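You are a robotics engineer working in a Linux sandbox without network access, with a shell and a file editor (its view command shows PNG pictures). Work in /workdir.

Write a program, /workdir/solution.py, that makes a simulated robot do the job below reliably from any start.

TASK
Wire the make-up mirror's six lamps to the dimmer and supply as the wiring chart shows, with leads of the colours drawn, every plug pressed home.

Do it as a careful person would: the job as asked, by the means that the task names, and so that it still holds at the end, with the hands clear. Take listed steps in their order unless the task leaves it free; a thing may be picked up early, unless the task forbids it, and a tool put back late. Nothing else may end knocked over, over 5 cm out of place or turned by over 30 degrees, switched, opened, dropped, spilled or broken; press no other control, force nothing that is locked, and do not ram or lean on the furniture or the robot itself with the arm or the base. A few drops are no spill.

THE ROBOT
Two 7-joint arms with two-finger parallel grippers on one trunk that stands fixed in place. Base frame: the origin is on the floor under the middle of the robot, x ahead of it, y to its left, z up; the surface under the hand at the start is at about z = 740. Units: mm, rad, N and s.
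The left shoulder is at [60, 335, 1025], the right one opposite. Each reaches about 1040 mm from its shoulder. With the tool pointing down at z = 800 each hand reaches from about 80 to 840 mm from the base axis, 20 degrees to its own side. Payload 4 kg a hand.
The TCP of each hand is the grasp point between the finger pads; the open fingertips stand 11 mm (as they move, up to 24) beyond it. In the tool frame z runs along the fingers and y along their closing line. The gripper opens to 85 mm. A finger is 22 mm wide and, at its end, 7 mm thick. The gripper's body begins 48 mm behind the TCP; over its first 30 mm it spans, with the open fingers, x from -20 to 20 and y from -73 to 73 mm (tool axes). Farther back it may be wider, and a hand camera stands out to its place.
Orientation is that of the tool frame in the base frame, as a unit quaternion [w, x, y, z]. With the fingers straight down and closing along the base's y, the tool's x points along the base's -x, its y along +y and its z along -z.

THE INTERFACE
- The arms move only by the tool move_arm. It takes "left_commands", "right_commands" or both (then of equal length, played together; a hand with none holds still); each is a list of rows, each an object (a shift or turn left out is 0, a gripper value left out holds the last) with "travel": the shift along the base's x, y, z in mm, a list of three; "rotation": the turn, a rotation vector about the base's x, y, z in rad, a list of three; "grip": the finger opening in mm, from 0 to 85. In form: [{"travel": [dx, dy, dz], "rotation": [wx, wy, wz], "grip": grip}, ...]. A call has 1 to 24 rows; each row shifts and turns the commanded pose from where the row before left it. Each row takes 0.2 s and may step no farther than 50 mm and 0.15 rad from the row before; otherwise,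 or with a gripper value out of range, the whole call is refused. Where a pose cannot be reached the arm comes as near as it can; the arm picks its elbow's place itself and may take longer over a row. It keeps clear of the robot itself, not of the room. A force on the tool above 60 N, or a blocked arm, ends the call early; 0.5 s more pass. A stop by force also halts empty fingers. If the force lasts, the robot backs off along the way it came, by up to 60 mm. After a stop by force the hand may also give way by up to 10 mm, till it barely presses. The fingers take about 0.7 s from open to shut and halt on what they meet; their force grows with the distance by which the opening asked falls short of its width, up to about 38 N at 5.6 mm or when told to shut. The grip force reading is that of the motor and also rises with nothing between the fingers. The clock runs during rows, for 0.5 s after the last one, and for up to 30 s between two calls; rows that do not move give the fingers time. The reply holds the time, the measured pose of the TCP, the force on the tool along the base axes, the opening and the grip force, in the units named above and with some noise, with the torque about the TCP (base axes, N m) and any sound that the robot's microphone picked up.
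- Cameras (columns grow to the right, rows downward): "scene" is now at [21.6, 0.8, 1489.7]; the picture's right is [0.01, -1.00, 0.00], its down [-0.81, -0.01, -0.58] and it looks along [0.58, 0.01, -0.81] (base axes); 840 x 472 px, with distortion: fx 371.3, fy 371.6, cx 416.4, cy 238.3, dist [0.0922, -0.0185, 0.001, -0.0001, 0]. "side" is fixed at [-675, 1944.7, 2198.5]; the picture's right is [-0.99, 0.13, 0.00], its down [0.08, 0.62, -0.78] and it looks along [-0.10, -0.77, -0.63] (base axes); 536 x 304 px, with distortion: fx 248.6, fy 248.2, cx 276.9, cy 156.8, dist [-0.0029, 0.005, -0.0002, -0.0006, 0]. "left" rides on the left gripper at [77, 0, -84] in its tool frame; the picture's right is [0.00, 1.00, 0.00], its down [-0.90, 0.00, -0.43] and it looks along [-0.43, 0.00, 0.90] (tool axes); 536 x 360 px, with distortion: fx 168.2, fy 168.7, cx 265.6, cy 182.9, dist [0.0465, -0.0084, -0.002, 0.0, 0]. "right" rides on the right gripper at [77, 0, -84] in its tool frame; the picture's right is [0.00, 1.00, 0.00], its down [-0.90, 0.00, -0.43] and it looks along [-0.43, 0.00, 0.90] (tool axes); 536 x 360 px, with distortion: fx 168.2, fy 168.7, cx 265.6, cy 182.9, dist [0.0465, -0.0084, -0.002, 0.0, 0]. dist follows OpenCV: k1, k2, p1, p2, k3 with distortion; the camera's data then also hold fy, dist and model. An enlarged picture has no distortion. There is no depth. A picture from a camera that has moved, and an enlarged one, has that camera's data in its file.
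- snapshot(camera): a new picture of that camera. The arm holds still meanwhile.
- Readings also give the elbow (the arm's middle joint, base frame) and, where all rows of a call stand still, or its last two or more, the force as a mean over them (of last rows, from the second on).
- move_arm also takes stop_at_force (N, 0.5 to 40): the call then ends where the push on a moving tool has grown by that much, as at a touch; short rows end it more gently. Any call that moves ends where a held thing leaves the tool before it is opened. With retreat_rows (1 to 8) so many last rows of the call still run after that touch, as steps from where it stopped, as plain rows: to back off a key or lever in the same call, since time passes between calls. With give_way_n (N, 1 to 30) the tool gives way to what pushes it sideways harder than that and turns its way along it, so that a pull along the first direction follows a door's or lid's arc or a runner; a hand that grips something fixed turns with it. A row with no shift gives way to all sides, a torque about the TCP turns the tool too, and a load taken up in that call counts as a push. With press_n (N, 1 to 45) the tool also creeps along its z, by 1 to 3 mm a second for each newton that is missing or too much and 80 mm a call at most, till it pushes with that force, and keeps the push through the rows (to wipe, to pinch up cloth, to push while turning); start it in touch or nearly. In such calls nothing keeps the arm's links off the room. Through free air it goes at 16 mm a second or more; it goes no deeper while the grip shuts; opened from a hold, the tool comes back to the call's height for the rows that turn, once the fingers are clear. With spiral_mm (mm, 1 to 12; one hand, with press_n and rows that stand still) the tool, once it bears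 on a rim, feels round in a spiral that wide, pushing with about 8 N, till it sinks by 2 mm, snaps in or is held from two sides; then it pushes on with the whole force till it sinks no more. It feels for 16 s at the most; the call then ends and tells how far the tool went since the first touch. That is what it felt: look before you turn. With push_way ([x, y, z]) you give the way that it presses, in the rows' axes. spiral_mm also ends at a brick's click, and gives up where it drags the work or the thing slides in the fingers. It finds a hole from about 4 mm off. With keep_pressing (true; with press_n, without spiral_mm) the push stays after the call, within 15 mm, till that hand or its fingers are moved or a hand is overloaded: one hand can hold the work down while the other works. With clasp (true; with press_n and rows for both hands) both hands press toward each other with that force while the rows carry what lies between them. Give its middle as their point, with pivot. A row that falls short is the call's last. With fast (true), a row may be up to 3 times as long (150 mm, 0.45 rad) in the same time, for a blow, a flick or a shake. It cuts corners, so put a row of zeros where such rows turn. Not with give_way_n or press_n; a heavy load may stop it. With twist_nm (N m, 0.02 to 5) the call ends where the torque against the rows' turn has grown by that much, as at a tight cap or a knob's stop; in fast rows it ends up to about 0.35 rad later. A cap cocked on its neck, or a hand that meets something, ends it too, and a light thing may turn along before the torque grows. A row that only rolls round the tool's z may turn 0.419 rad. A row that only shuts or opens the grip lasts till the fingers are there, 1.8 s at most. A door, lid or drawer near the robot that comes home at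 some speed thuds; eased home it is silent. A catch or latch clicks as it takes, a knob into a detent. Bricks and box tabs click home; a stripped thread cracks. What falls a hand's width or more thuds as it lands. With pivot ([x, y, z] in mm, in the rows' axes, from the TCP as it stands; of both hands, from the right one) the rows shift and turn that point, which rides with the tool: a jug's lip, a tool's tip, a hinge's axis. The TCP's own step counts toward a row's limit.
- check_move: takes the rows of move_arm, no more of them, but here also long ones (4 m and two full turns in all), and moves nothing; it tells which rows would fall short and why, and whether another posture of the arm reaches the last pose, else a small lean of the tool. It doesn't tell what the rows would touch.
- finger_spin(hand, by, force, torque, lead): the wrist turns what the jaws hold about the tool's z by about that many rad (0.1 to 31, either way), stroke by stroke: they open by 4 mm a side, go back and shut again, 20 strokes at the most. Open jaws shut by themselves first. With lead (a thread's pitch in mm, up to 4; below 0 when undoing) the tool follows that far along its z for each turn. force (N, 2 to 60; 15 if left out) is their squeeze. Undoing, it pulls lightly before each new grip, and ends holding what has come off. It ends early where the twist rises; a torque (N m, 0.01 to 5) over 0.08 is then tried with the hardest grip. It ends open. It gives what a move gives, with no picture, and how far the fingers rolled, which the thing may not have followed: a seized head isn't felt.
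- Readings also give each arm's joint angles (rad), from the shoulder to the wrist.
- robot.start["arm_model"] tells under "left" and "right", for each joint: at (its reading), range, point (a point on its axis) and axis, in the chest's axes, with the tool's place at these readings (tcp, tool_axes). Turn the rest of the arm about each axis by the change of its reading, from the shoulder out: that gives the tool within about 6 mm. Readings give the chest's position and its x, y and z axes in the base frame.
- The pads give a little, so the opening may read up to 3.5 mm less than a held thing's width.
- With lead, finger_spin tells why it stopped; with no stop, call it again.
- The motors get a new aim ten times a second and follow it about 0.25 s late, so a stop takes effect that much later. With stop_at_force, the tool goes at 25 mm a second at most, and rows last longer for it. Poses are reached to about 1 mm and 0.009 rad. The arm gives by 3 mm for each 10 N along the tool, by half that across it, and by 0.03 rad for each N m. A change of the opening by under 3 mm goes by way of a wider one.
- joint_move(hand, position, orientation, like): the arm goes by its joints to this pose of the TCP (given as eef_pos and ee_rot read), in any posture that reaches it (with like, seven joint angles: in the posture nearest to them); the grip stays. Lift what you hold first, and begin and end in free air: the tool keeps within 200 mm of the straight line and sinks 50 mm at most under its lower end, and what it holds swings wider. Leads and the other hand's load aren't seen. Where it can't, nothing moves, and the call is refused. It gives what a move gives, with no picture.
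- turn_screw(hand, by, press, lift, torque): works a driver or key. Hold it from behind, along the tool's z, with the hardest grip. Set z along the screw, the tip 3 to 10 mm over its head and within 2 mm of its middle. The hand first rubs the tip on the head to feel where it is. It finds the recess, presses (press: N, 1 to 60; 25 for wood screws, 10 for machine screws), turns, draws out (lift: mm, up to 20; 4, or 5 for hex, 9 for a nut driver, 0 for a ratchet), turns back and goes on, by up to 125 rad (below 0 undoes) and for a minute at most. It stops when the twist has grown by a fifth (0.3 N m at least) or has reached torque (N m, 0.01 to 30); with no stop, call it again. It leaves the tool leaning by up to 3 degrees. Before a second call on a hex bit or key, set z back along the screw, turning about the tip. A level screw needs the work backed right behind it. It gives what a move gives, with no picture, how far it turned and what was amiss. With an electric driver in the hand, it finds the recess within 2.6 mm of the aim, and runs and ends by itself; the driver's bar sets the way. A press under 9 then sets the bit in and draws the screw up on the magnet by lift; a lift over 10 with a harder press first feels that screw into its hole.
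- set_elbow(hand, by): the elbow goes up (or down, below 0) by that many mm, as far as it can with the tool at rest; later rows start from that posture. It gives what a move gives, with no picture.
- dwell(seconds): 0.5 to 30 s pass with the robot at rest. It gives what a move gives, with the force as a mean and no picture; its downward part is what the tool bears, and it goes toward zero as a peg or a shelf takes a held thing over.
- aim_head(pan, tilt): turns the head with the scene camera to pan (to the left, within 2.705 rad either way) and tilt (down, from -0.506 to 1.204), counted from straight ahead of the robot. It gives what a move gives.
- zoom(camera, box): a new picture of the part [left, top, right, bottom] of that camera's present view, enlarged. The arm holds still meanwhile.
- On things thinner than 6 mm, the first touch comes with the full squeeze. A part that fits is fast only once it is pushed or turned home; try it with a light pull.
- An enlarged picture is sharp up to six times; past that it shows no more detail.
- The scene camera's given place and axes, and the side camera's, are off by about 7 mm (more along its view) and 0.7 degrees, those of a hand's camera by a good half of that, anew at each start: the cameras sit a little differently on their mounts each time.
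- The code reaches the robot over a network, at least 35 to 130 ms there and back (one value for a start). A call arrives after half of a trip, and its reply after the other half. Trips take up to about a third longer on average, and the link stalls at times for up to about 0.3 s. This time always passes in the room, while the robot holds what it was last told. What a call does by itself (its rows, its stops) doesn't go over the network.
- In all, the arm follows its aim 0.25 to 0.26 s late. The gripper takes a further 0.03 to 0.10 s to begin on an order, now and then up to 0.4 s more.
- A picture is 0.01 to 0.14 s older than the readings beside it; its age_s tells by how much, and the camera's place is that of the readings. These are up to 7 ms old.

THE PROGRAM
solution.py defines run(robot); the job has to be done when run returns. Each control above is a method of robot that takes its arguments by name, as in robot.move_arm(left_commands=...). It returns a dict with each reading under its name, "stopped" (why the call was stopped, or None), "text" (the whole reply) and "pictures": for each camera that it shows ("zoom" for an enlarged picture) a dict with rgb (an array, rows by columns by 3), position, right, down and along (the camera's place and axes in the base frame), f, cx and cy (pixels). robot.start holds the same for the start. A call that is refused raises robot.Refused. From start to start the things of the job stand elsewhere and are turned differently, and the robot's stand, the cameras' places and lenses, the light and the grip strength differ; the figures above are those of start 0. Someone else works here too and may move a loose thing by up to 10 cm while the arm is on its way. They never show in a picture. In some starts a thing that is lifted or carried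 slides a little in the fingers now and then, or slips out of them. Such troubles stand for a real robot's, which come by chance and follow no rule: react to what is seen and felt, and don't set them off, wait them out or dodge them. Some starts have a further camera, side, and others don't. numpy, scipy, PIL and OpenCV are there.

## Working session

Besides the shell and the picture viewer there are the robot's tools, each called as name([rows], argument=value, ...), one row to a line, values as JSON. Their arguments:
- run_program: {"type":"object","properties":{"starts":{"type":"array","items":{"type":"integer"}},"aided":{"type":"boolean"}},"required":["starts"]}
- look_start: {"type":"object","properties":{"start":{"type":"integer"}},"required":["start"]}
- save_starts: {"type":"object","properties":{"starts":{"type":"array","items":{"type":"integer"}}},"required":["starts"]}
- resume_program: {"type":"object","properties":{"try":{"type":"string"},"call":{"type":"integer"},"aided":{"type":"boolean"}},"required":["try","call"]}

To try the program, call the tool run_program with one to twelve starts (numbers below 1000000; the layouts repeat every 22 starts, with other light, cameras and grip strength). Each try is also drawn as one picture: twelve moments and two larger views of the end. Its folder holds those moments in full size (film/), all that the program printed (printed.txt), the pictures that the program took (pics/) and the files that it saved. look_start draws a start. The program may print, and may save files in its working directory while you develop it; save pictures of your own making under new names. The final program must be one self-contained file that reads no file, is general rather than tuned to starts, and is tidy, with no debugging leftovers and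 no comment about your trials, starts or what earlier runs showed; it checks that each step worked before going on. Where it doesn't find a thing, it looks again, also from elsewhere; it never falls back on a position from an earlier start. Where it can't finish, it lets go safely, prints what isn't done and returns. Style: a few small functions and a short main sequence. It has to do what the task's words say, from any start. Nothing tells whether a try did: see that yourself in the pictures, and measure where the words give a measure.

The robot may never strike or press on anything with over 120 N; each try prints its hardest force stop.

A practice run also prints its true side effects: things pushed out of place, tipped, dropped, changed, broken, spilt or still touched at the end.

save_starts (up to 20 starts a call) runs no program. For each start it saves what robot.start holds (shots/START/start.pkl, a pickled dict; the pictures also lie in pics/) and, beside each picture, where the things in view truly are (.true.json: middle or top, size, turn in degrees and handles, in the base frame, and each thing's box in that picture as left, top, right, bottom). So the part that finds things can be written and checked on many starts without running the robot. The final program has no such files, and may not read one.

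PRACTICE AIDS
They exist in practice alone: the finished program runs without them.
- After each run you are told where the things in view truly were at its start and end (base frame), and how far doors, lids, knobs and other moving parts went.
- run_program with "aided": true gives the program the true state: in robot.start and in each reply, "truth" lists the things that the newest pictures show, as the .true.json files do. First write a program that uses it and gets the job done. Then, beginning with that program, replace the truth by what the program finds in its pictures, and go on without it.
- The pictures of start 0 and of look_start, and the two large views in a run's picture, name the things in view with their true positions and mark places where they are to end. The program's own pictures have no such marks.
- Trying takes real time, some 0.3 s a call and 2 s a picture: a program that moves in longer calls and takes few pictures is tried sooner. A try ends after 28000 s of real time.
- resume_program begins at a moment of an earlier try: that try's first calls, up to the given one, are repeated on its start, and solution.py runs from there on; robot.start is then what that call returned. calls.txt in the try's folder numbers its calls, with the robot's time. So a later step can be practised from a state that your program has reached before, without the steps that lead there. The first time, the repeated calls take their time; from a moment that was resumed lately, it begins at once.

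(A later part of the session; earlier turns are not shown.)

```bash
cd /workdir; ./ev.sh 023 | cut -c1-130
```

```text
== 023_start4
 L 5 IN;
   INJECT 0 press_home:right 1
      pressed [ -1.22   9.67 -17.63] -0.00 False
      pressed [ 11.12   1.18 -17.85] -0.00 False
   SETBACK the plug didn't go into 4 OUT
      step pull_out
      step take_standing
      INHAND left [ 0.8 -0.4  2.1  7.2] t 193.60
   SETBACK the plug doesn't come out of 5 IN
     # 108 move_arm t 211.20 heard: pop
      INHAND left [ 3.6 -0.4  2.   3.9] t 211.20
   SETBACK the hanging plug doesn't keep still
   SETBACK the hanging plug doesn't keep still
      step put_down
      hanging [ 85.6   38.41 -22.56] [-0.08 -0.07  0.99] 0.37 0.24 gap 3.48
   SETBACK the hanging plug doesn't show
      hanging [42.96 34.43 16.52] [ 0.19 -0.02  0.98] 0.14 0.24 gap 3.70
   SETBACK the hanging plug doesn't show
      hanging [ 76.36  36.8  -19.92] [0.13 0.03 0.99] 0.29 0.25 gap 3.10
   SETBACK the hanging plug doesn't show
      hanging [ 76.68  37.57 -23.57] [ 0.17 -0.01  0.99] 0.26 0.24 gap 2.91
   SETBACK the hanging plug doesn't show L 6 IN;
   INJECT 1 press_home:right 1
      SLID right [12.2  0.2 -9.6  0.9] t 437.50 L 3 OUT;
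   INJECT 2 bring_forward 2
     # 281 move_arm t 477.70 heard: thud, thud
      INHAND left [ 1.1 -0.3 -0.8 -5.9] t 508.00 L supply OUT;
   INJECT 3 let_hang 2
      SLID right [1.  0.7 0.9 1.8] t 666.00 L dimmer OUT;
      hanging [ 37.78 -53.73  -6.99] [ 0.2  -0.15  0.97] 0.71 0.43 gap 0.45
      hanging [-43.42  19.21  23.74] [0.21 0.54 0.82] 0.34 0.29 gap 2.05
   SETBACK the hanging plug doesn't show
      hanging [ 38.25 -49.76  -4.69] [ 0.21 -0.16  0.96] 0.68 0.37 gap 0.47
   SETBACK the hanging plug doesn't show
      hanging [ 47.78 -51.55  -8.6 ] [-0.23 -0.04  0.97] 0.43 0.27 gap 2.31
   SETBACK the hanging plug doesn't show
      hanging [ 38.07 -48.17  -4.96] [ 0.2  -0.17  0.97] 0.68 0.44 gap 0.48
      hanging [ 21.09 -23.29   8.95] [-0.32  0.07  0.95] 0.32 0.08 gap 2.94
   SETBACK the hanging plug doesn't show
      step put_down
   INJECT 4 plug_in 1
      SLID left [ 14.7   0.4 -11.8   0.5] t 847.10
      SLID left [ 13.   -0.3 -12.9  20.4] t 870.10
      pressed [-4.33 -0.08 -3.46] 2.90 False
      SLID left [ 12.3   0.3 -14.4  44.6] t 884.40
      pressed [-3.99  1.44 -9.02] 5.70 False
      step take_standing
   SETBACK the fingers didn't shut on the plug
      step pull_out
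     # 548 move_arm t 928.80 heard: pop
      hanging [52.49 25.19 20.96] [0.14 0.49 0.86] 0.25 0.36 gap 3.32
   SETBACK the hanging plug doesn't show
      hanging [ 97.18  28.11 -41.79] [ 0.24 -0.71  0.67] 0.28 0.27 gap 2.80
   SETBACK the hanging plug doesn't show
      hanging [ 99.24  21.65 -47.71] [ 0.03 -0.17  0.99] 0.26 0.21 gap 2.79
   SETBACK the hanging plug doesn't show
     # 576 move_arm t 970.60 heard: thud, thud L 1 OUT;
      INHAND right [  0.7   0.1  -2.1 -12. ] t 999.60
      hanging [ 94.69 -24.93 -42.64] [ 0.33 -0.75  0.58] 0.16 0.28 gap 2.03
   SETBACK the hanging plug doesn't show
      hanging [103.14 -59.88 -40.9 ] [-0.2   0.95  0.22] 0.14 0.42 gap 1.53
   SETBACK the hanging plug doesn't show
      hanging [105.96 -42.56 -43.89] [-0.54 -0.27  0.8 ] 0.32 0.22 gap 3.73
   SETBACK the hanging plug doesn't show
      hanging [57.44 29.25 23.4 ] [-0.5  -0.44  0.74] 0.15 0.12 gap 1.10
   SETBACK the hanging plug doesn't show
      step put_down
      SLID right [ 4.5 19.8  3.8 -4.3] t 1042.30
      hanging [104.81 -51.28 -47.58] [-0.02  0.09  1.  ] 0.31 0.29 gap 2.82
   SETBACK the hanging plug doesn't show
      hanging [105.69 -50.62 -46.17] [-0.03  0.08  1.  ] 0.32 0.24 gap 2.70
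   SETBACK the hanging plug doesn't show
      hanging [104.63 -50.74 -46.57] [0.06 0.09 0.99] 0.31 0.24 gap 3.13
   SETBACK the hanging plug doesn't show
      hanging [101.47 -50.15 -48.49] [ 0.01 -0.02  1.  ] 0.30 0.29 gap 0.37
   SETBACK the hanging plug doesn't show L 2 OUT;
      hanging [104.21 -50.8  -46.63] [-0.02  0.09  1.  ] 0.39 0.28 gap 2.64
   SETBACK the hanging plug doesn't show
      hanging [68.33 41.65  0.38] [ 0.09 -1.    0.01] 0.24 0.31 gap 3.51
   SETBACK the hanging plug doesn't show
      hanging [104.56 -50.74 -46.54] [-0.02  0.08  1.  ] 0.40 0.28 gap 2.11
   SETBACK the hanging plug doesn't show
      hanging [104.66 -50.44 -46.78] [-0.02  0.07  1.  ] 0.41 0.27 gap 2.20
   SETBACK the hanging plug doesn't show
      step put_down
   INJECT 6 press_home:right 1
      pressed [  3.22   5.5  -14.54] 6.00 False
      step take_standing
   SETBACK the fingers didn't shut on the plug
      step pull_out
     # 797 move_arm t 1338.00heard: pop
      hanging [ 76.73  38.01 -22.26] [ 0.16 -0.02  0.99] 0.26 0.26 gap 2.83
   SETBACK the hanging plug doesn't show
      hanging [ 76.23  37.57 -21.51] [ 0.18 -0.01  0.98] 0.28 0.24 gap 2.89
   SETBACK the hanging plug doesn't show
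      hanging [ 85.09  37.91 -21.56] [-0.03 -0.05  1.  ] 0.27 0.19 gap 1.68
   SETBACK the hanging plug doesn't show L 5 IN;
      hanging [105.59 -45.42 -44.25] [-0.58  0.02  0.82] 0.33 0.33 gap 3.18
   SETBACK the hanging plug doesn't show
      hanging [105.05 -36.2  -48.69] [-0.38 -0.67  0.64] 0.13 0.46 gap 1.87
   SETBACK the hanging plug doesn't show
      hanging [100.32 -52.55 -40.64] [-0.21  0.9   0.37] 0.15 0.36 gap 1.48
   SETBACK the hanging plug doesn't show
      hanging [103.09 -59.91 -40.63] [-0.2   0.95  0.24] 0.13 0.45 gap 1.08
   SETBACK the hanging plug doesn't show
      step put_down
      INHAND right [19.1  7.1  8.5 -1. ] t 1457.50
      hanging [104.26 -50.47 -46.2 ] [-0.21  0.01  0.98] 0.23 0.26 gap 1.59
   SETBACK the hanging plug doesn't show
      hanging [104.79 -50.68 -45.41] [0.06 0.08 0.99] 0.34 0.22 gap 3.02
   SETBACK the hanging plug doesn't show
      hanging [103.4  -59.96 -40.58] [-0.19  0.96  0.21] 0.14 0.40 gap 0.78
   SETBACK the hanging plug doesn't show
      hanging [52.01  5.59 17.08] [0.13 0.84 0.52] 0.31 0.26 gap 3.45
   SETBACK the hanging plug doesn't show L dimmer OUT;
      hanging [102.44 -51.21 -48.01] [-0.31  0.08  0.95] 0.33 0.26 gap 2.64
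   SETBACK the hanging plug doesn't show
      hanging [100.1  -40.49 -43.96] [-0.05  0.29  0.96] 0.20 0.17 gap 1.50
   SETBACK the hanging plug doesn't show
      hanging [56.79  3.58 21.97] [0.06 0.95 0.32] 0.26 0.25 gap 1.53
   SETBACK the hanging plug doesn't show
      hanging [ 43.18 -24.74  23.94] [0.3  0.74 0.61] 0.52 0.38 gap 0.07
   SETBACK the hanging plug doesn't show
      step put_down
   SETBACK the plug isn't where it lay
   SETBACK the fingers didn't shut on the plug
      hanging [-39.38 -30.01  -3.89] [-0.59 -0.4   0.7 ] 0.43 0.32 gap 1.00
   SETBACK the hanging plug doesn't show
      hanging [-40.86 -36.75  -8.47] [-0.42  0.09  0.9 ] 0.21 0.34 gap 0.45
   SETBACK the hanging plug doesn't show
      INHAND right [17.1 11.1  9.2  0.8] t 1703.10 L 1 OUT;
   SETBACK the plug isn't where it lay
      INHAND right [  2.1   0.2  -1.9 -11.8] t 1755.70
      hanging [35.41 -2.12 -1.32] [ 0.19 -0.02  0.98] 0.29 0.22 gap 0.80
   SETBACK the hanging plug doesn't show
      hanging [105.7  -37.11 -46.3 ] [-0.29 -0.77  0.57] 0.21 0.20 gap 1.58
   SETBACK the hanging plug doesn't show
      hanging [100.55 -55.96 -39.19] [-0.2   0.97  0.15] 0.13 0.37 gap 2.24
   SETBACK the hanging plug doesn't show
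      step put_down
      hanging [ 40.86 -47.69   4.7 ] [ 0.18 -0.14  0.97] 0.67 0.46 gap 0.54
      hanging [  4.94 -24.31   6.37] [0.13 0.11 0.99] 0.31 0.19 gap 1.72
   SETBACK the hanging plug doesn't show
      hanging [  6.86 -24.5    8.8 ] [0.11 0.18 0.98] 0.35 0.17 gap 2.40
   SETBACK the hanging plug doesn't show
      hanging [  3.52 -24.54   8.29] [0.1  0.16 0.98] 0.47 0.17 gap 0.04
   SETBACK the hanging plug doesn't show
      hanging [ 38.67 -48.26   2.66] [ 0.17 -0.15  0.97] 0.57 0.42 gap 0.04
      hanging [  3.19 -24.82  12.41] [0.33 0.29 0.9 ] 0.28 0.17 gap 0.53
   SETBACK the hanging plug doesn't show L 2 OUT;
      INHAND right [ 1.6 -0.3 -1.1 -5. ] t 1910.20
     # 1193 move_arm t 1928.7short by 4.0 mm and 0.017 rad)
   SETBACK the hanging plug doesn't keep still
      hanging [53.75  5.72 17.73] [0.03 0.84 0.54] 0.28 0.21 gap 2.71
   SETBACK the hanging plug doesn't show
      SLID right [  1.7   0.2  -1.6 -13.9] t 1961.50
      hanging [-42.16  26.58  22.73] [-0.46 -0.31  0.83] 0.19 0.29 gap 2.76
   SETBACK the hanging plug doesn't show
      hanging [ -7.45 -11.22  12.18] [-0.23 -0.09  0.97] 0.65 0.50 gap 0.56
      hanging [-36.76  35.25  26.07] [-0.52 -0.19  0.83] 0.18 0.24 gap 1.55
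   SETBACK the hanging plug doesn't show
      step put_down
      SLID right [21.   1.2  6.8 -5.9] t 1994.70
      hanging [ 9.66 11.   18.94] [-0.31 -0.28  0.91] 0.42 0.20 gap 1.33
   SETBACK the hanging plug doesn't show
      hanging [26.01 14.71  0.  ] [-0.01 -0.16  0.99] 0.43 0.26 gap 0.70
   SETBACK the hanging plug doesn't show
      hanging [21.44 13.56 -1.42] [ 0.01 -0.5   0.86] 0.39 0.16 gap 2.13
   SETBACK the hanging plug doesn't show
      hanging [ 8.21 12.06 20.21] [-0.26 -0.32  0.91] 0.40 0.17 gap 0.47
   SETBACK the hanging plug doesn't show L 5 IN;
      INHAND right [ 1.5 -0.1 -1.  -9.9] t 2098.40
      hanging [ 91.96  10.97 -14.72] [-0.45 -0.1   0.89] 0.32 0.28 gap 1.23
   SETBACK the hanging plug doesn't show
      hanging [ 94.93  13.68 -25.37] [-0.28 -0.2   0.94] 0.40 0.27 gap 3.03
   SETBACK the hanging plug doesn't show
      hanging [ 4.05 20.71 25.97] [ 0.01 -0.18  0.98] 0.39 0.27 gap 0.57
   SETBACK the hanging plug doesn't show
      hanging [61.66 -5.09 20.85] [-0.    0.96  0.29] 0.30 0.22 gap 1.67
   SETBACK the hanging plug doesn't show
      step put_down
   SETBACK the plug isn't where it lay
      INHAND right [ 0.8 -0.3 -1.3 -6.8] t 2193.20
      hanging [103.66 -50.59 -51.97] [ 0.01 -0.    1.  ] 0.27 0.19 gap 0.35
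   SETBACK the hanging plug doesn't show
      hanging [53.97  2.63 16.99] [0.03 0.91 0.42] 0.32 0.24 gap 0.29
   SETBACK the hanging plug doesn't show
      hanging [ 85.66  -1.09 -15.45] [-0.04  0.98  0.21] 0.14 0.35 gap 2.72
   SETBACK the hanging plug doesn't show
      SLID right [20.6 11.5  5.   0.2] t 2227.50 L dimmer OUT;
   SETBACK the hanging plug doesn't keep still
   SETBACK the hanging plug doesn't keep still
   SETBACK the hanging plug doesn't keep still
   SETBACK the hanging plug doesn't keep still
      step put_down
      hanging [ 76.25  37.72 -20.55] [ 0.16 -0.03  0.99] 0.28 0.23 gap 1.28
   SETBACK the hanging plug doesn't show
      hanging [ 79.85  37.97 -20.94] [ 0.   -0.06  1.  ] 0.30 0.24 gap 3.69
   SETBACK the hanging plug doesn't show
      hanging [ 80.43  37.93 -24.31] [0.02 0.02 1.  ] 0.34 0.22 gap 3.16
   SETBACK the hanging plug doesn't show
      hanging [ 84.52  38.24 -20.42] [-0.17 -0.05  0.98] 0.31 0.18 gap 2.22
   SETBACK the hanging plug doesn't show L 1 OUT;
     # 1582 move_arm t 2464.6left the tool
   SETBACK stopped in row 7 (right hand): the held thing left the tool; the commanded pose is now the measured one
      INHAND right [ 2.1 -0.4  0.1 -4. ] t 2490.80
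      hanging [25.   -0.77  3.58] [ 0.02 -0.9   0.43] 0.24 0.10 gap 0.19
   SETBACK the hanging plug doesn't show
      hanging [24.48 -0.43  3.83] [ 0.03 -0.91  0.41] 0.25 0.11 gap 0.22
   SETBACK the hanging plug doesn't show
      hanging [51.58 40.   25.1 ] [0.34 0.02 0.94] 0.32 0.24 gap 1.21
   SETBACK the hanging plug doesn't show
      step put_down
      hanging [-0.19  1.22 -0.61] [-0.07 -0.31  0.95] 0.33 0.56 gap 0.08
   SETBACK the hanging plug doesn't show
   INJECT 5 plug_in 3
      SLID right [-12.2  -0.1   7.5  17.7] t 2619.10
      SLID right [-14.6  -0.3   5.6  13.2] t 2642.40
      pressed [ -5.72   4.75 -18.8 ] 7.90 False
     # 1693 move_arm t 2649.6heard: thud
      step take_standing
   SETBACK the fingers didn't shut on the plug
      step pull_out
     # 1708 move_arm t 2678.1heard: pop
      hanging [ 77.4   37.41 -21.02] [ 0.11 -0.01  0.99] 0.28 0.22 gap 1.56
   SETBACK the hanging plug doesn't show
      hanging [65.49 33.5  13.57] [ 0.3  -0.27  0.92] 0.29 0.37 gap 3.12
   SETBACK the hanging plug doesn't show L 2 OUT;
      INHAND left [  0.7   0.4  -0.4 -10. ] t 2740.50
      hanging [ 77.24  37.34 -20.95] [0.16 0.   0.99] 0.24 0.22 gap 3.56
   SETBACK the hanging plug doesn't show
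      hanging [ 77.06  37.7  -20.84] [ 0.15 -0.04  0.99] 0.27 0.25 gap 1.64
   SETBACK the hanging plug doesn't show
      hanging [ 84.64  38.18 -21.42] [-0.12 -0.05  0.99] 0.35 0.24 gap 2.99
   SETBACK the hanging plug doesn't show
      hanging [ 77.66  37.47 -23.68] [0.18 0.01 0.98] 0.28 0.24 gap 3.07
   SETBACK the hanging plug doesn't show
      step put_down
     # 1792 move_arm t 2813.4heard: thud
   SETBACK stopped in row 13 (right hand): the held thing left the tool; the commanded pose is now the measured one
      INHAND right [  4.9  -0.1  -3.  -19. ] t 2843.00
      hanging [104.78 -50.36 -45.65] [-0.01  0.07  1.  ] 0.32 0.29 gap 3.21
   SETBACK the hanging plug doesn't show
      hanging [54.64 19.74 10.91] [ 0.05 -0.09  0.99] 0.32 0.25 gap 0.99
   SETBACK the hanging plug doesn't show
      hanging [104.99 -50.19 -46.24] [0.04 0.05 1.  ] 0.33 0.23 gap 3.27
   SETBACK the hanging plug doesn't show
  inhand sd [3.7 2.  2.1 4.7] mean [ 2.1  0.4  0.5 -1.8] looks 158
== 023_start7
 L 5 IN;
   INJECT 0 bring_forward 2
     # 45 move_arm t 73.00 R heard: thud, thud L 6 IN;
   INJECT 1 plug_in 3
   SETBACK a plug slid on the way
      SLID right [ 1.2  0.2  0.1 37. ] t 241.90
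      hanging [66.6  -9.15 16.14] [ 0.23 -0.49  0.84] 0.22 0.23 gap 1.75
   SETBACK the hanging plug doesn't show
      hanging [ 68.65 -50.62  10.82] [0.14 0.04 0.99] 0.36 0.29 gap 1.39
   SETBACK the hanging plug doesn't show
      hanging [ 96.74 -23.76 -34.85] [-0.33  0.83  0.45] 0.21 0.17 gap 2.95
   SETBACK the hanging plug doesn't show
      step put_down
      INHAND right [ 1.7 -0.4 -0.3 -4. ] t 304.70
      hanging [52.87 23.41 15.97] [0.03 0.95 0.32] 0.36 0.35 gap 2.64
   SETBACK the hanging plug doesn't show
      hanging [ 62.97 -35.54  -3.93] [ 0.3  -0.83  0.47] 0.21 0.34 gap 0.89
   SETBACK the hanging plug doesn't show
      hanging [52.32 23.49 11.28] [0.01 0.73 0.68] 0.31 0.36 gap 2.19
   SETBACK the hanging plug doesn't show
      hanging [56.09 23.51 23.55] [0.14 0.82 0.56] 0.21 0.29 gap 3.58
   SETBACK the hanging plug doesn't show L 3 OUT;
   INJECT 2 press_home:right 1
      pressed None 0.10 False
   SETBACK the plug slipped out of the right hand
      step take_standing
      step pull_out
     # 287 move_arm t 471.60 heard: pop
      hanging [ -2.18  20.53 -14.59] [ 0.68 -0.21  0.7 ] 0.16 0.25 gap 0.73
   SETBACK the hanging plug doesn't show
      INHAND right [ 5.1 -0.1  2.1 31.1] t 500.90
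      hanging [ 15.97   7.91 -14.28] [0.44 0.48 0.76] 0.11 0.19 gap 3.81
   SETBACK the hanging plug doesn't show
      hanging [ 15.82   9.75 -14.38] [0.52 0.4  0.75] 0.12 0.17 gap 3.72
   SETBACK the hanging plug doesn't show
      step put_down
      hanging [-46.16  19.42  34.42] [ 0.09 -0.67  0.74] 0.27 0.33 gap 1.14
   SETBACK the hanging plug doesn't show
      hanging [-40.4    3.94  40.81] [-0.46  0.83  0.33] 0.33 0.24 gap 1.80
   SETBACK the hanging plug doesn't show
      hanging [-62.95  27.55  41.08] [ 0.3  -0.37  0.88] 0.19 0.23 gap 0.32
   SETBACK the hanging plug doesn't show
      hanging [-47.89   0.84  45.13] [-0.57  0.71  0.41] 0.30 0.12 gap 0.25
   SETBACK the hanging plug doesn't show L supply OUT;
   INJECT 3 plug_in 1
      INHAND left [ 8.7  0.1 -6.9  0.7] t 675.80
      SLID left [ 7.8  0.6 -7.8 11. ] t 698.10
      pressed [-0.75 -6.45 -5.3 ] 6.10 False
      step take_standing
      INHAND left [-0.4  0.1 -6.   6.3] t 726.60 L dimmer OUT;
   INJECT 4 press_home:right 1 L 1 OUT;
   INJECT 5 press_home:right 1
      step take_standing L 2 OUT;
      INHAND left [  2.5   0.2  -2.2 -14.9] t 950.00
   INJECT 6 take_hanging 2
     # 570 move_arm t 961.10 heard: thud, thud, thud
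      hanging [ 7.1  12.14 -9.52] [-0.59 -0.03  0.81] 0.46 0.30 gap 1.56
   SETBACK the hanging plug doesn't show
   SETBACK the plug isn't where it lay
      hanging [ 89.86 -30.65 -47.68] [-0.38 -0.37  0.85] 0.29 0.21 gap 3.37
   SETBACK the hanging plug doesn't show
      hanging [ 45.16 -22.78  17.55] [ 0.07 -0.14  0.99] 0.33 0.20 gap 2.91
   SETBACK the hanging plug doesn't show
      step put_down
      hanging [-34.14  35.38  10.13] [-0.27 -0.26  0.93] 0.33 0.28 gap 1.41
   SETBACK the hanging plug doesn't show
      hanging [-33.19  34.51   8.5 ] [-0.28 -0.2   0.94] 0.36 0.33 gap 1.31
   SETBACK the hanging plug doesn't show
      hanging [-33.19  34.05  10.11] [-0.34 -0.14  0.93] 0.35 0.31 gap 1.13
   SETBACK the hanging plug doesn't show
      hanging [-33.48  34.43   9.9 ] [-0.28 -0.19  0.94] 0.36 0.32 gap 0.86
   SETBACK the hanging plug doesn't show L 6 IN;
      hanging [-37.43  42.42   9.83] [-0.43  0.1   0.9 ] 0.38 0.32 gap 1.05
   SETBACK the hanging plug doesn't show
      hanging [-35.77  38.68  13.49] [-0.27 -0.26  0.93] 0.49 0.51 gap 1.21
      hanging [-8.03 14.78  0.97] [ 0.08 -0.78  0.61] 0.19 0.49 gap 1.40
   SETBACK the hanging plug doesn't show
      hanging [-36.52  39.13  14.28] [-0.2  -0.32  0.93] 0.42 0.36 gap 0.99
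   SETBACK the hanging plug doesn't show
      hanging [-34.83  38.46  12.06] [-0.27 -0.26  0.93] 0.38 0.32 gap 1.14
   SETBACK the hanging plug doesn't show
      step put_down
   SETBACK the plug isn't where it lay L 3 OUT;
      hanging [30.04 22.88 16.87] [ 0.23 -0.72  0.66] 0.69 0.50 gap 0.13
      hanging [ 0.66  0.04 -0.45] [ 0.27 -0.85  0.45] 0.48 0.69 gap 2.32
      INHAND right [ 1.2 -0.2  0.5 14.5] t 1349.40
      hanging [ -6.99 -14.42  -3.75] [-0.13  0.68  0.72] 0.28 0.39 gap 0.09
   SETBACK the hanging plug doesn't show
      hanging [-12.53 -16.63   2.86] [0.42 0.91 0.06] 0.42 0.41 gap 0.59
     # 839 move_arm t 1373.90the left wrist leant on something, up to 37 N
   SETBACK stopped in row 10 (left hand): the arm was blocked (hand on something outside); the commanded pose is now the measured 
     # 840 move_arm t 1374.90the left wrist leant on something, up to 23 N
     # 841 move_arm t 1375.90the left wrist leant on something, up to 19 N
     # 842 move_arm t 1376.90the left wrist leant on something, up to 31 N
      hanging [-21.16  37.4   -0.1 ] [-0.55 -0.79  0.28] 0.35 0.30 gap 1.88
   SETBACK the hanging plug doesn't show
      hanging [-10.1  -16.74  -0.6 ] [0.13 0.87 0.48] 0.28 0.39 gap 0.44
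   SETBACK the hanging plug doesn't show
      step put_down
      hanging [46.57 22.64  7.89] [-0.36  0.26  0.9 ] 0.60 0.45 gap 0.44
      hanging [30.41 28.63 -7.17] [ 0.1  -0.99  0.08] 0.36 0.17 gap 1.57
   SETBACK the hanging plug doesn't show
      hanging [ 69.97 -23.16  15.7 ] [0.31 0.26 0.91] 0.29 0.30 gap 3.42
   SETBACK the hanging plug doesn't show
      hanging [100.88 -27.55 -48.48] [-0.43 -0.01  0.9 ] 0.42 0.25 gap 3.47
   SETBACK the hanging plug doesn't show
      hanging [100.52 -28.15 -50.55] [-0.37 -0.02  0.93] 0.46 0.28 gap 2.69
   SETBACK the hanging plug doesn't show L 2 OUT;
   SETBACK the fingers didn't shut on the plug
      hanging [-43.86 -33.02   3.27] [-0.06  0.26  0.96] 0.42 0.18 gap 0.71
   SETBACK the hanging plug doesn't show
      hanging [-33.    26.52  13.93] [-0.43 -0.01  0.9 ] 0.32 0.35 gap 1.46
   SETBACK the hanging plug doesn't show
      hanging [-65.12 -32.82  43.29] [0.13 0.38 0.91] 0.37 0.30 gap 3.30
   SETBACK the hanging plug doesn't show
      step put_down
      hanging [-74.88 -28.05  45.08] [0.17 0.47 0.87] 0.30 0.25 gap 0.38
   SETBACK the hanging plug doesn't show
      hanging [-73.74 -27.53  43.75] [0.14 0.46 0.88] 0.31 0.28 gap 0.46
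   SETBACK the hanging plug doesn't show
      hanging [-73.62 -27.58  44.27] [0.09 0.47 0.88] 0.31 0.25 gap 0.53
   SETBACK the hanging plug doesn't show
      hanging [-68.39 -22.29  41.99] [0.23 0.36 0.91] 0.34 0.19 gap 1.70
   SETBACK the hanging plug doesn't show L 3 OUT;
   SETBACK the fingers didn't shut on the plug
   SETBACK the fingers didn't shut on the plug
   SETBACK the fingers didn't shut on the plug
   SETBACK the fingers didn't shut on the plug
      step put_down
      INHAND right [  1.7  -0.2  -3.8 -17. ] t 1786.20
      hanging [-24.61  -9.71  20.86] [-0.6  -0.42  0.68] 0.37 0.48 gap 0.05
   SETBACK the hanging plug doesn't show
      hanging [-25.28 -11.2   20.39] [-0.51 -0.12  0.85] 0.36 0.59 gap 0.08
   SETBACK the hanging plug doesn't show
      hanging [-29.74 -19.6   21.35] [-0.18  0.52  0.84] 0.35 0.52 gap 0.08
   SETBACK the hanging plug doesn't show
      hanging [-23.57  -8.24  20.  ] [-0.44  0.02  0.9 ] 0.44 0.32 gap 0.38
   SETBACK the hanging plug doesn't show L 2 OUT;
      hanging [-38.72  41.36  16.68] [-0.08 -0.57  0.82] 0.48 0.57 gap 0.67
      hanging [-14.69 -29.74  13.05] [-0.61  0.67  0.43] 0.46 0.39 gap 0.61
   SETBACK the hanging plug doesn't show
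      hanging [-37.46  35.94  18.31] [-0.53  0.38  0.76] 0.12 0.42 gap 0.84
   SETBACK the hanging plug doesn't show
      hanging [-40.92  43.06  18.99] [ 0.01 -0.65  0.76] 0.35 0.46 gap 0.70
   SETBACK the hanging plug doesn't show
      hanging [-36.82  35.61  16.76] [-0.39 -0.11  0.91] 0.32 0.38 gap 0.70
   SETBACK the hanging plug doesn't show
      step put_down
      INHAND left [-1.   0.5 -2.1 -7.9] t 1925.00
      hanging [-55.55  12.5   48.5 ] [-0.42 -0.03  0.91] 0.07 0.13 gap 0.51
   SETBACK the hanging plug doesn't show
      hanging [-56.33  16.39  46.26] [ 0.12 -0.33  0.94] 0.31 0.30 gap 2.48
   SETBACK the hanging plug doesn't show
      hanging [-59.69  21.12  44.28] [ 0.07 -0.32  0.94] 0.29 0.23 gap 0.63
   SETBACK the hanging plug doesn't show
      hanging [-59.88  20.81  43.96] [ 0.11 -0.29  0.95] 0.35 0.23 gap 2.04
   SETBACK the hanging plug doesn't show
  inhand sd [2.  0.3 1.9 7.3] mean [ 0.8 -0.  -0.5  0.2] looks 92
```

```bash
cd /workdir && cat mk.sh && wc -l src/* && cat src/a_head.py src/b_vision.py src/c_rig.py
```

```text
#!/bin/sh
# mk.sh [experiment ...]: without an argument builds the clean program
cd /workdir
if [ -n "$1" ]; then (cat src/[a-z]_*.py dev/wrap.py; for x in "$@"; do cat dev/$x.py; done) > solution.py
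else cat src/[a-z]_*.py | grep -v '# DEV$' > solution.py; fi
python3 -m py_compile solution.py && wc -l solution.py
python3 -m pyflakes solution.py 2>/dev/null | grep -v redefinition
   72 src/a_head.py
  133 src/b_vision.py
  164 src/c_rig.py
  100 src/d_mirror.py
   89 src/e_plugs.py
   87 src/f_plan.py
  159 src/g_steps.py
   93 src/z_main.py
  897 total
"""Wire the make-up mirror: seven leads, fourteen barrel plugs, upright sockets.

A lead is lifted by one plug. Each hand then takes a plug as it hangs tip down
from the other hand, and presses it into its socket, leaning to its own side.
Lengths are in mm. The mirror's frame has its origin amid the lamps' sockets,
x away from the robot and y to its left.
"""
from collections import namedtuple
from contextlib import suppress
from itertools import product

import cv2
import numpy as np
from scipy.ndimage import maximum_filter
from scipy.optimize import least_squares
from scipy.spatial.transform import Rotation

UP = np.array([0.0, 0.0, 1.0])
SIDE = {"left": 1, "right": -1}
OTHER = {"left": "right", "right": "left"}

SOCKETS = {
    "1 IN": (-100, 165), "1 OUT": (-100, 85), "2 IN": (-100, 40), "2 OUT": (-100, -40),
    "3 IN": (-100, -85), "3 OUT": (-100, -165), "4 IN": (100, -165), "4 OUT": (100, -85),
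    "5 IN": (100, -40), "5 OUT": (100, 40), "6 IN": (100, 85), "6 OUT": (100, 165),
    "dimmer OUT": (-100, 255), "dimmer IN": (0, 255), "supply OUT": (60, 255),
}
BULBS = np.array([(x, y, 21.0) for x in (-100, 100) for y in (-125, 0, 125)])
Lead = namedtuple("Lead", "colour left right")  # with the socket that each hand serves
CHART = [Lead("white", "5 IN", "4 OUT"), Lead("white", "6 IN", "5 OUT"), Lead("blue", "3 OUT", "4 IN"),
         Lead("red", "supply OUT", "dimmer IN"), Lead("white", "dimmer OUT", "1 IN"), Lead("white", "1 OUT", "2 IN"),
         Lead("white", "2 OUT", "3 IN")]  # the far ones first
LENGTH = {"white": 190, "red": 210, "blue": 290}
SLACK = 8
OVER_LEADS = 120  # above the sockets
PATIENCE = 4  # setbacks after which a lead is laid down
SURVEY_SPOTS = [(-190, -270), (130, -270), (-190, 290), (130, 290)]
BENCH = np.array([620.0, 0.0, 740.0])  # about the middle of what the head sees of it
SOCKET_HEIGHT = 34.3

# A plug, measured from its tip: barrel, body, then the lead's tapering sleeve.
BARREL, BODY, SLEEVE = 9.7, 33.3, 42.3
BARREL_R, BODY_R, SLEEVE_R = 2.75, 5.5, (3.95, 2.7)
MIDDLE = (BARREL + BODY) / 2

# The robot. Places on a hand are in its tool frame.
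CAMERAS = ("scene", "left", "right")
CAMERA_AT, CAMERA_ALONG = np.array([77, 0, -84]), np.array([-0.24, 0, 0.97])
SHOULDER, WRIST, REACH = np.array([60, 335, 1025]), 310, (270, 715)
FINGERTIP, FINGER_HALF = 24.0, 11.0
HAND = np.array([[(-11, -20, -34), (11, 20, 24)], [(-19, -50, -78), (19, 50, -34)],  # boxes: fingers, their links,
                 [(-38, -40, -310), (38, 40, -88)], [(60, -13, -101), (94, 13, -67)]])  # the wrist, the camera
FREE_END = 18.0  # how much of a plug stands out below the fingers that press it in
PARK = {"left": (400, 470, 1020), "right": (420, -335, 1020)}
ELBOW_UP = [0, 0.2, 0, 1.7, 0, 1.25, 0]
SIGHTING_POSES = np.radians([(-90, 90, 25), (-10, 180, 20), (10, 0, 0), (90, 110, 25), (90, 90, -5)])
OUTWARD = {"left": 1.25, "right": -1.25}  # the bearings to which the hands lean at the handover
STILL = {"travel": [0, 0, 0]}

Plug = namedtuple("Plug", "tip axis")  # the axis runs from the tip to the lead
Hold = namedtuple("Hold", "plug ready")  # a plug in the tool frame; ready if it can be plugged in like that
Target = namedtuple("Target", "name at facing lean")  # a socket, and how a hand gets at it


class Setback(Exception):
    """A step didn't work out."""


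class Impasse(Setback):
    """A setback that trying again at once will hardly mend."""


# ---------------------------------------------------------------- geometry

def unit(v):
    v = np.asarray(v, float)
    return v / np.linalg.norm(v, axis=-1, keepdims=True)


def turn(rotvec):
    return Rotation.from_rotvec(rotvec).as_matrix()


def heading(angle):
    return np.array([np.cos(angle), np.sin(angle), 0.0])


def bearing(v):
    return np.arctan2(v[1], v[0])


def nearest_angle(angle, to):
    return to + (angle - to + np.pi) % (2 * np.pi) - np.pi


def middle(plug):
    return plug.tip + MIDDLE * plug.axis


def plug_about(point, axis, from_tip=MIDDLE):
    return Plug(point - from_tip * axis, axis)


# ------------------------------------------------------------------ seeing

class View:
    """An enlarged picture, with its camera corrected for how it sits on its mount."""

    def __init__(self, picture, mount):
        axes = np.array([picture[key] for key in ("right", "down", "along")])
        self.origin = picture["position"] + mount[:3] @ axes
        self.axes = turn(-mount[3:]) @ axes
        self.f, self.centre = picture["f"], np.array([picture["cx"], picture["cy"]])
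        self.picture, self.rgb = picture, picture["rgb"]
        self.cache = {}

    def project(self, points):
        local = (points - self.origin) @ self.axes.T
        return self.f * local[..., :2] / local[..., 2:] + self.centre

    def scale(self, point):
        """Pixels to the mm at a point."""
        return self.f / ((point - self.origin) @ self.axes[2])

    def shows(self, points, margin=0):
        pixel = self.project(points)
        return np.all((pixel > margin) & (pixel < np.array(self.rgb.shape[1::-1]) - margin), axis=-1)

    def tones(self, blur=0.8):
        """Smoothed log colours, in which a shadow only adds a constant."""
        if blur not in self.cache:
            self.cache[blur] = np.log(cv2.GaussianBlur(self.rgb.astype(np.float32), (0, 0), blur) + 20)
        return self.cache[blur]

    def sample(self, points, blur=0.8):
        """The tones at a two-dimensional array of points."""
        pixels = self.project(points).astype(np.float32)
        return cv2.remap(self.tones(blur), pixels, None, cv2.INTER_LINEAR, borderMode=cv2.BORDER_REPLICATE)

    def onto(self, points, anchor, normal=UP):
        """Where the lines of sight through some points meet a plane."""
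        sights = points - self.origin
        return self.origin + sights * ((anchor - self.origin) @ normal / (sights @ normal))[..., None]


def grid(centre, half, step, ways=np.eye(3)[:2]):
    """Points in rows and columns round a centre, level unless two other ways are given."""
    rows, columns = (np.arange(-round(h / step), round(h / step) + 1) * step for h in np.broadcast_to(half, 2))
    return centre + rows[:, None, None] * ways[0] + columns[None, :, None] * ways[1]


def blobs(image, size):
    return cv2.GaussianBlur(image, (0, 0), size) - cv2.GaussianBlur(image, (0, 0), 2.7 * size)


def peak(scores):
    return np.unravel_index(scores.argmax(), scores.shape)


def outline(plug, eye):
    """Points on the edges that a plug shows to the eye, and the outward way at each."""
    sight = unit(middle(plug) - eye)
    across = unit(np.cross(plug.axis, sight))
    toward = np.cross(plug.axis, across)
    end_on, side_on = plug.axis @ sight, -toward @ sight
    sides = [(s, BODY_R) for s in np.linspace(BARREL + 1.5, BODY - 1.5, round(3 + 8 * side_on))]
    sides += [(s, np.interp(s, (BODY, SLEEVE), SLEEVE_R)) for s in (37, 39, 41)]
    sides += [(s, BARREL_R) for s in (3, 4.2, 5.4) if (BARREL - s) * side_on > -BODY_R * end_on]
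    # A rim: its distance from the tip, its radius, and angles round it that are negative toward the tip.
    rims = [(BARREL, BODY_R, (-0.55, -0.7, -0.85, -1.15, -1.43)), (BODY, BODY_R, (0.5, 0.65))]
    if plug.axis[2] > 0.5:  # lit from above, the steps of an upright plug are bright rings
        rims += [(BODY, BODY_R, -np.linspace(0.2, 1.4, 5)), (BODY + 0.5, SLEEVE_R[0], (-0.4, -0.85, -1.3)),
                 (SLEEVE, SLEEVE_R[1], (-0.6, -1.2))]
    flip = np.copysign(1, end_on)
    half = [(s, r, 0, 1, 0) for s, r in sides]
    half += [(s, r * np.cos(a), r * np.sin(a) * flip, abs(end_on) * np.cos(a), np.sin(a)) for s, r, angles in rims for a in angles]
    half += [(BARREL_R * (1 - side_on * np.cos(a)), BARREL_R * np.sin(a), -BARREL_R * end_on * np.cos(a), np.sin(a), -np.cos(a))
             for a in (0.3, 0.9)]
    rows = np.vstack([half, np.array(half) * (1, -1, 1, -1, 1)])
    return plug.tip + rows[:, :3] @ (plug.axis, across, toward), unit(rows[:, 3:] @ (across, np.cross(sight, across)))


def match_plug(view, guesses, radius, step=0.5):
    """The guess that fits the picture best when shifted across the line of sight, so shifted, after its score."""
    centre = np.mean([middle(guess) for guess in guesses], axis=0)
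    first = unit(np.cross(centre - view.origin, view.axes[0]))
    ways = np.array([first, unit(np.cross(centre - view.origin, first))])
    border = round(34 / step)
    screen = grid(centre, radius + border * step, step, ways)
    tones = view.sample(screen, blur=max(0.7, round(0.35 * view.scale(centre), 1)))
    slopes = np.gradient(tones, step, axis=0) + 1j * np.gradient(tones, step, axis=1)
    steepness = np.linalg.norm(slopes, axis=2)
    edges = (slopes ** 2).sum(2) / (steepness + 0.03) ** 2 * view.shows(screen)
    size = len(screen) - 2 * border
    best = (-1.0, None)
    for guess in guesses:
        points, outward = outline(guess, view.origin)
        points = view.onto(points, centre, centre - view.origin)
        corners = np.rint((points - centre) @ ways.T / step).astype(int) + border
        weights = ((outward @ ways.T @ (1, -1j)) ** 2).astype(np.complex64)
        scores = sum((w * edges[i:i + size, j:j + size]).real for w, (i, j) in zip(weights, corners)) / len(points)
        if scores.max() > best[0]:
            i, j = peak(scores)
            best = (scores.max(), Plug(guess.tip + screen[i + border, j + border] - centre, guess.axis))
    return best


# ------------------------------------------------------------------ moving

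class Pose(namedtuple("Pose", "at facing lean", defaults=[np.zeros(3)])):
    """A hand's TCP, the bearing of its camera, and the way and angle by which it leans from upright."""

    @property
    def axes(self):
        x = heading(self.facing)
        return turn(np.cross(UP, self.lean)) @ np.c_[x, np.cross(x, UP), -UP]

    def shifted(self, by):
        return self._replace(at=self.at + by)

    def backed(self, by):
        return self.shifted(-by * self.axes[:, 2])

    def raised(self, hand, height):
        """The pose at another height, drawn toward the shoulder as far as the arm's reach asks."""
        pose = self.shifted((height - self.at[2]) * UP)
        arm = pose.arm(hand)
        excess = np.hypot(*arm[:2]) - np.sqrt(REACH[1] ** 2 - arm[2] ** 2)
        return pose.shifted(-max(excess, 0) * heading(bearing(arm)))

    def to_tool(self, plug):
        return Plug((plug.tip - self.at) @ self.axes, plug.axis @ self.axes)

    def to_base(self, plug):
        return Plug(self.at + self.axes @ plug.tip, self.axes @ plug.axis)

    def arm(self, hand):
        """The line from the shoulder to the wrist."""
        return self.at - WRIST * self.axes[:, 2] - SHOULDER * (1, SIDE[hand], 1)


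def pose_of(at, axes):
    back = -axes[:, 2]
    lean = heading(bearing(back)) * np.arccos(min(back[2], 1))
    return Pose(at, bearing(turn(np.cross(lean, UP)) @ axes[:, 0]), lean)


class Rig:
    """The robot with its newest readings, what its hands hold and which sockets it has filled."""

    def __init__(self, robot):
        self.robot, self.state = robot, dict(robot.start)
        self.mounts = {camera: np.zeros(6) for camera in CAMERAS}
        self.held = {}
        self.filled = {}  # for each socket with a plug in it, whether that is known to be home
        self.first_poses = {hand: self.pose(hand) for hand in SIDE}
        self.call("aim_head", pan=0, tilt=0.95)
        self.first_pictures = {**robot.start["pictures"], **robot.snapshot(camera="scene")["pictures"]}

    def call(self, control, **arguments):
        try:
            reply = getattr(self.robot, control)(**arguments)
        except self.robot.Refused as refusal:
            raise Setback(f"{control} was refused: {refusal}") from refusal
        self.state.update(reply)
        self.held = {hand: Hold(hold.plug, hold.ready and abs(self.opening(hand) - 2 * BODY_R) < 2.5)
                     for hand, hold in self.held.items() if self.opening(hand) > 1.5}
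        return reply

    def opening(self, hand):
        return self.state[hand + "_grip_width"]

    def pose(self, hand):
        """The hand's pose, its bearing counted on from the arm's as the last joint has turned."""
        axes = Rotation.from_quat(np.roll(self.state[hand + "_ee_rot"], -1)).as_matrix()
        pose = pose_of(np.array(self.state[hand + "_eef_pos"]), axes)
        turned = bearing(pose.arm(hand)) - SIDE[hand] * self.state[hand + "_joint angles"][6]
        return pose._replace(facing=nearest_angle(pose.facing, turned))

    def play(self, rows, **options):
        """Play each hand's rows, in as many calls as that takes."""
        reply = {"stopped": None}
        for first in range(0, max(map(len, rows.values()), default=0), 24):
            reply = self.call("move_arm", **{f"{hand}_commands": rows[hand][first:first + 24] for hand in rows}, **options)
            if reply["stopped"]:
                break
        return reply

    def rows_to(self, hand, goal, count):
        start = self.pose(hand)
        poses = [Pose(*(a + (b - a) * t for a, b in zip(start, goal))) for t in np.linspace(0, 1, count + 1)]
        return [{"travel": (b.at - a.at).tolist(), "rotation": Rotation.from_matrix(b.axes @ a.axes.T).as_rotvec().tolist()}
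                for a, b in zip(poses, poses[1:])]

    def move(self, goals, step=40, rest=0, **options):
        """Move one hand or both in a straight line, turning the way round that the wrist allows."""
        goals = {hand: goal._replace(facing=nearest_angle(goal.facing, bearing(goal.arm(hand))))
                 for hand, goal in goals.items()}
        count = 1
        for hand, goal in goals.items():
            shift, roll, tilt = (np.linalg.norm(b - a) for a, b in zip(self.pose(hand), goal))
            count = max(count, int(shift / step) + 1, int(np.hypot(roll, tilt) / 0.14) + 1)
        reply = self.play({hand: self.rows_to(hand, goal, count) + [STILL] * rest for hand, goal in goals.items()}, **options)
        if reply["stopped"] and not options:
            raise Setback(reply["stopped"])
        return reply

    def settle(self, hand, goal):
        """Move to a pose and take up what error is left."""
        for _ in range(3):
            self.move({hand: goal}, step=15, rest=2)
            if np.linalg.norm(self.pose(hand).at - goal.at) < 1.3:
                break

    def grip(self, hand, opening):
        self.play({hand: [{"grip": opening}]})

    def clasp(self, hand, plug, ready):
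        """Shut the fingers on a plug, which they centre between them."""
        plug = self.pose(hand).to_tool(plug)
        self.grip(hand, 0)
        if abs(self.opening(hand) - 2 * BODY_R) > 1.5:
            raise Setback("the fingers didn't shut on the plug")
        self.held[hand] = Hold(plug_about(middle(plug) * (1, 0, 1), unit(plug.axis * (1, 0, 1))), ready)

    def plug_in_hand(self, hand):
        if hand not in self.held:
            raise Setback(f"the plug slipped out of the {hand} hand")
        return self.held[hand].plug

    def release(self, hand, opening):
        self.held.pop(hand, None)
        self.grip(hand, opening)

    def park(self):
        """Bring the empty hands to the sides, out of the head's view, with the elbows up."""
        goals = {hand: Pose(np.array(at), 0.0) for hand, at in PARK.items() if hand not in self.held}
        self.move(goals)
        for hand, goal in goals.items():
            if abs(self.state[hand + "_joint angles"][2]) > 0.3:
                try:
                    self.call("joint_move", hand=hand, position=goal.at.tolist(), orientation=[0, 1, 0, 0], like=ELBOW_UP)
                except Setback:
                    self.call("set_elbow", hand=hand, by=200)

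    def look(self, camera, point, half):
        """An enlarged view that reaches at least so far from a point on every side."""
        lens, seen = self.first_pictures[camera], point
        if camera in SIDE:
            now, first = self.pose(camera), self.first_poses[camera]
            seen = first.at + first.axes @ ((point - now.at) @ now.axes)
        local = np.array([lens[key] for key in ("right", "down", "along")]) @ (seen - lens["position"])
        slope = local[:2] / local[2]
        size = np.array(lens["rgb"].shape[1::-1])
        extent = size * np.clip(half * lens["f"] / local[2] / size[1], 0.04, 0.5)
        pixel = lens["f"] * slope * (1 + lens.get("dist", [0])[0] * (slope @ slope)) + (lens["cx"], lens["cy"])
        pixel = np.clip(pixel, extent, size - extent)
        reply = self.robot.zoom(camera=camera, box=np.rint(np.r_[pixel - extent, pixel + extent]).astype(int).tolist())
        return View(reply["pictures"]["zoom"], self.mounts[camera])

    def overlook(self, spot, half, by_hand):
        """A view of a spot on the bench: from the head, or from the nearer hand held over it."""
        if not by_hand:
            return self.look("scene", spot, half)
        hand = "left" if spot[1] > 0 else "right"
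        self.move({hand: Pose(spot - (30, 0, 0), 0.0).raised(hand, spot[2] + 260)}, rest=4)
        view = self.look(hand, spot, half)
        self.park()
        return view
```

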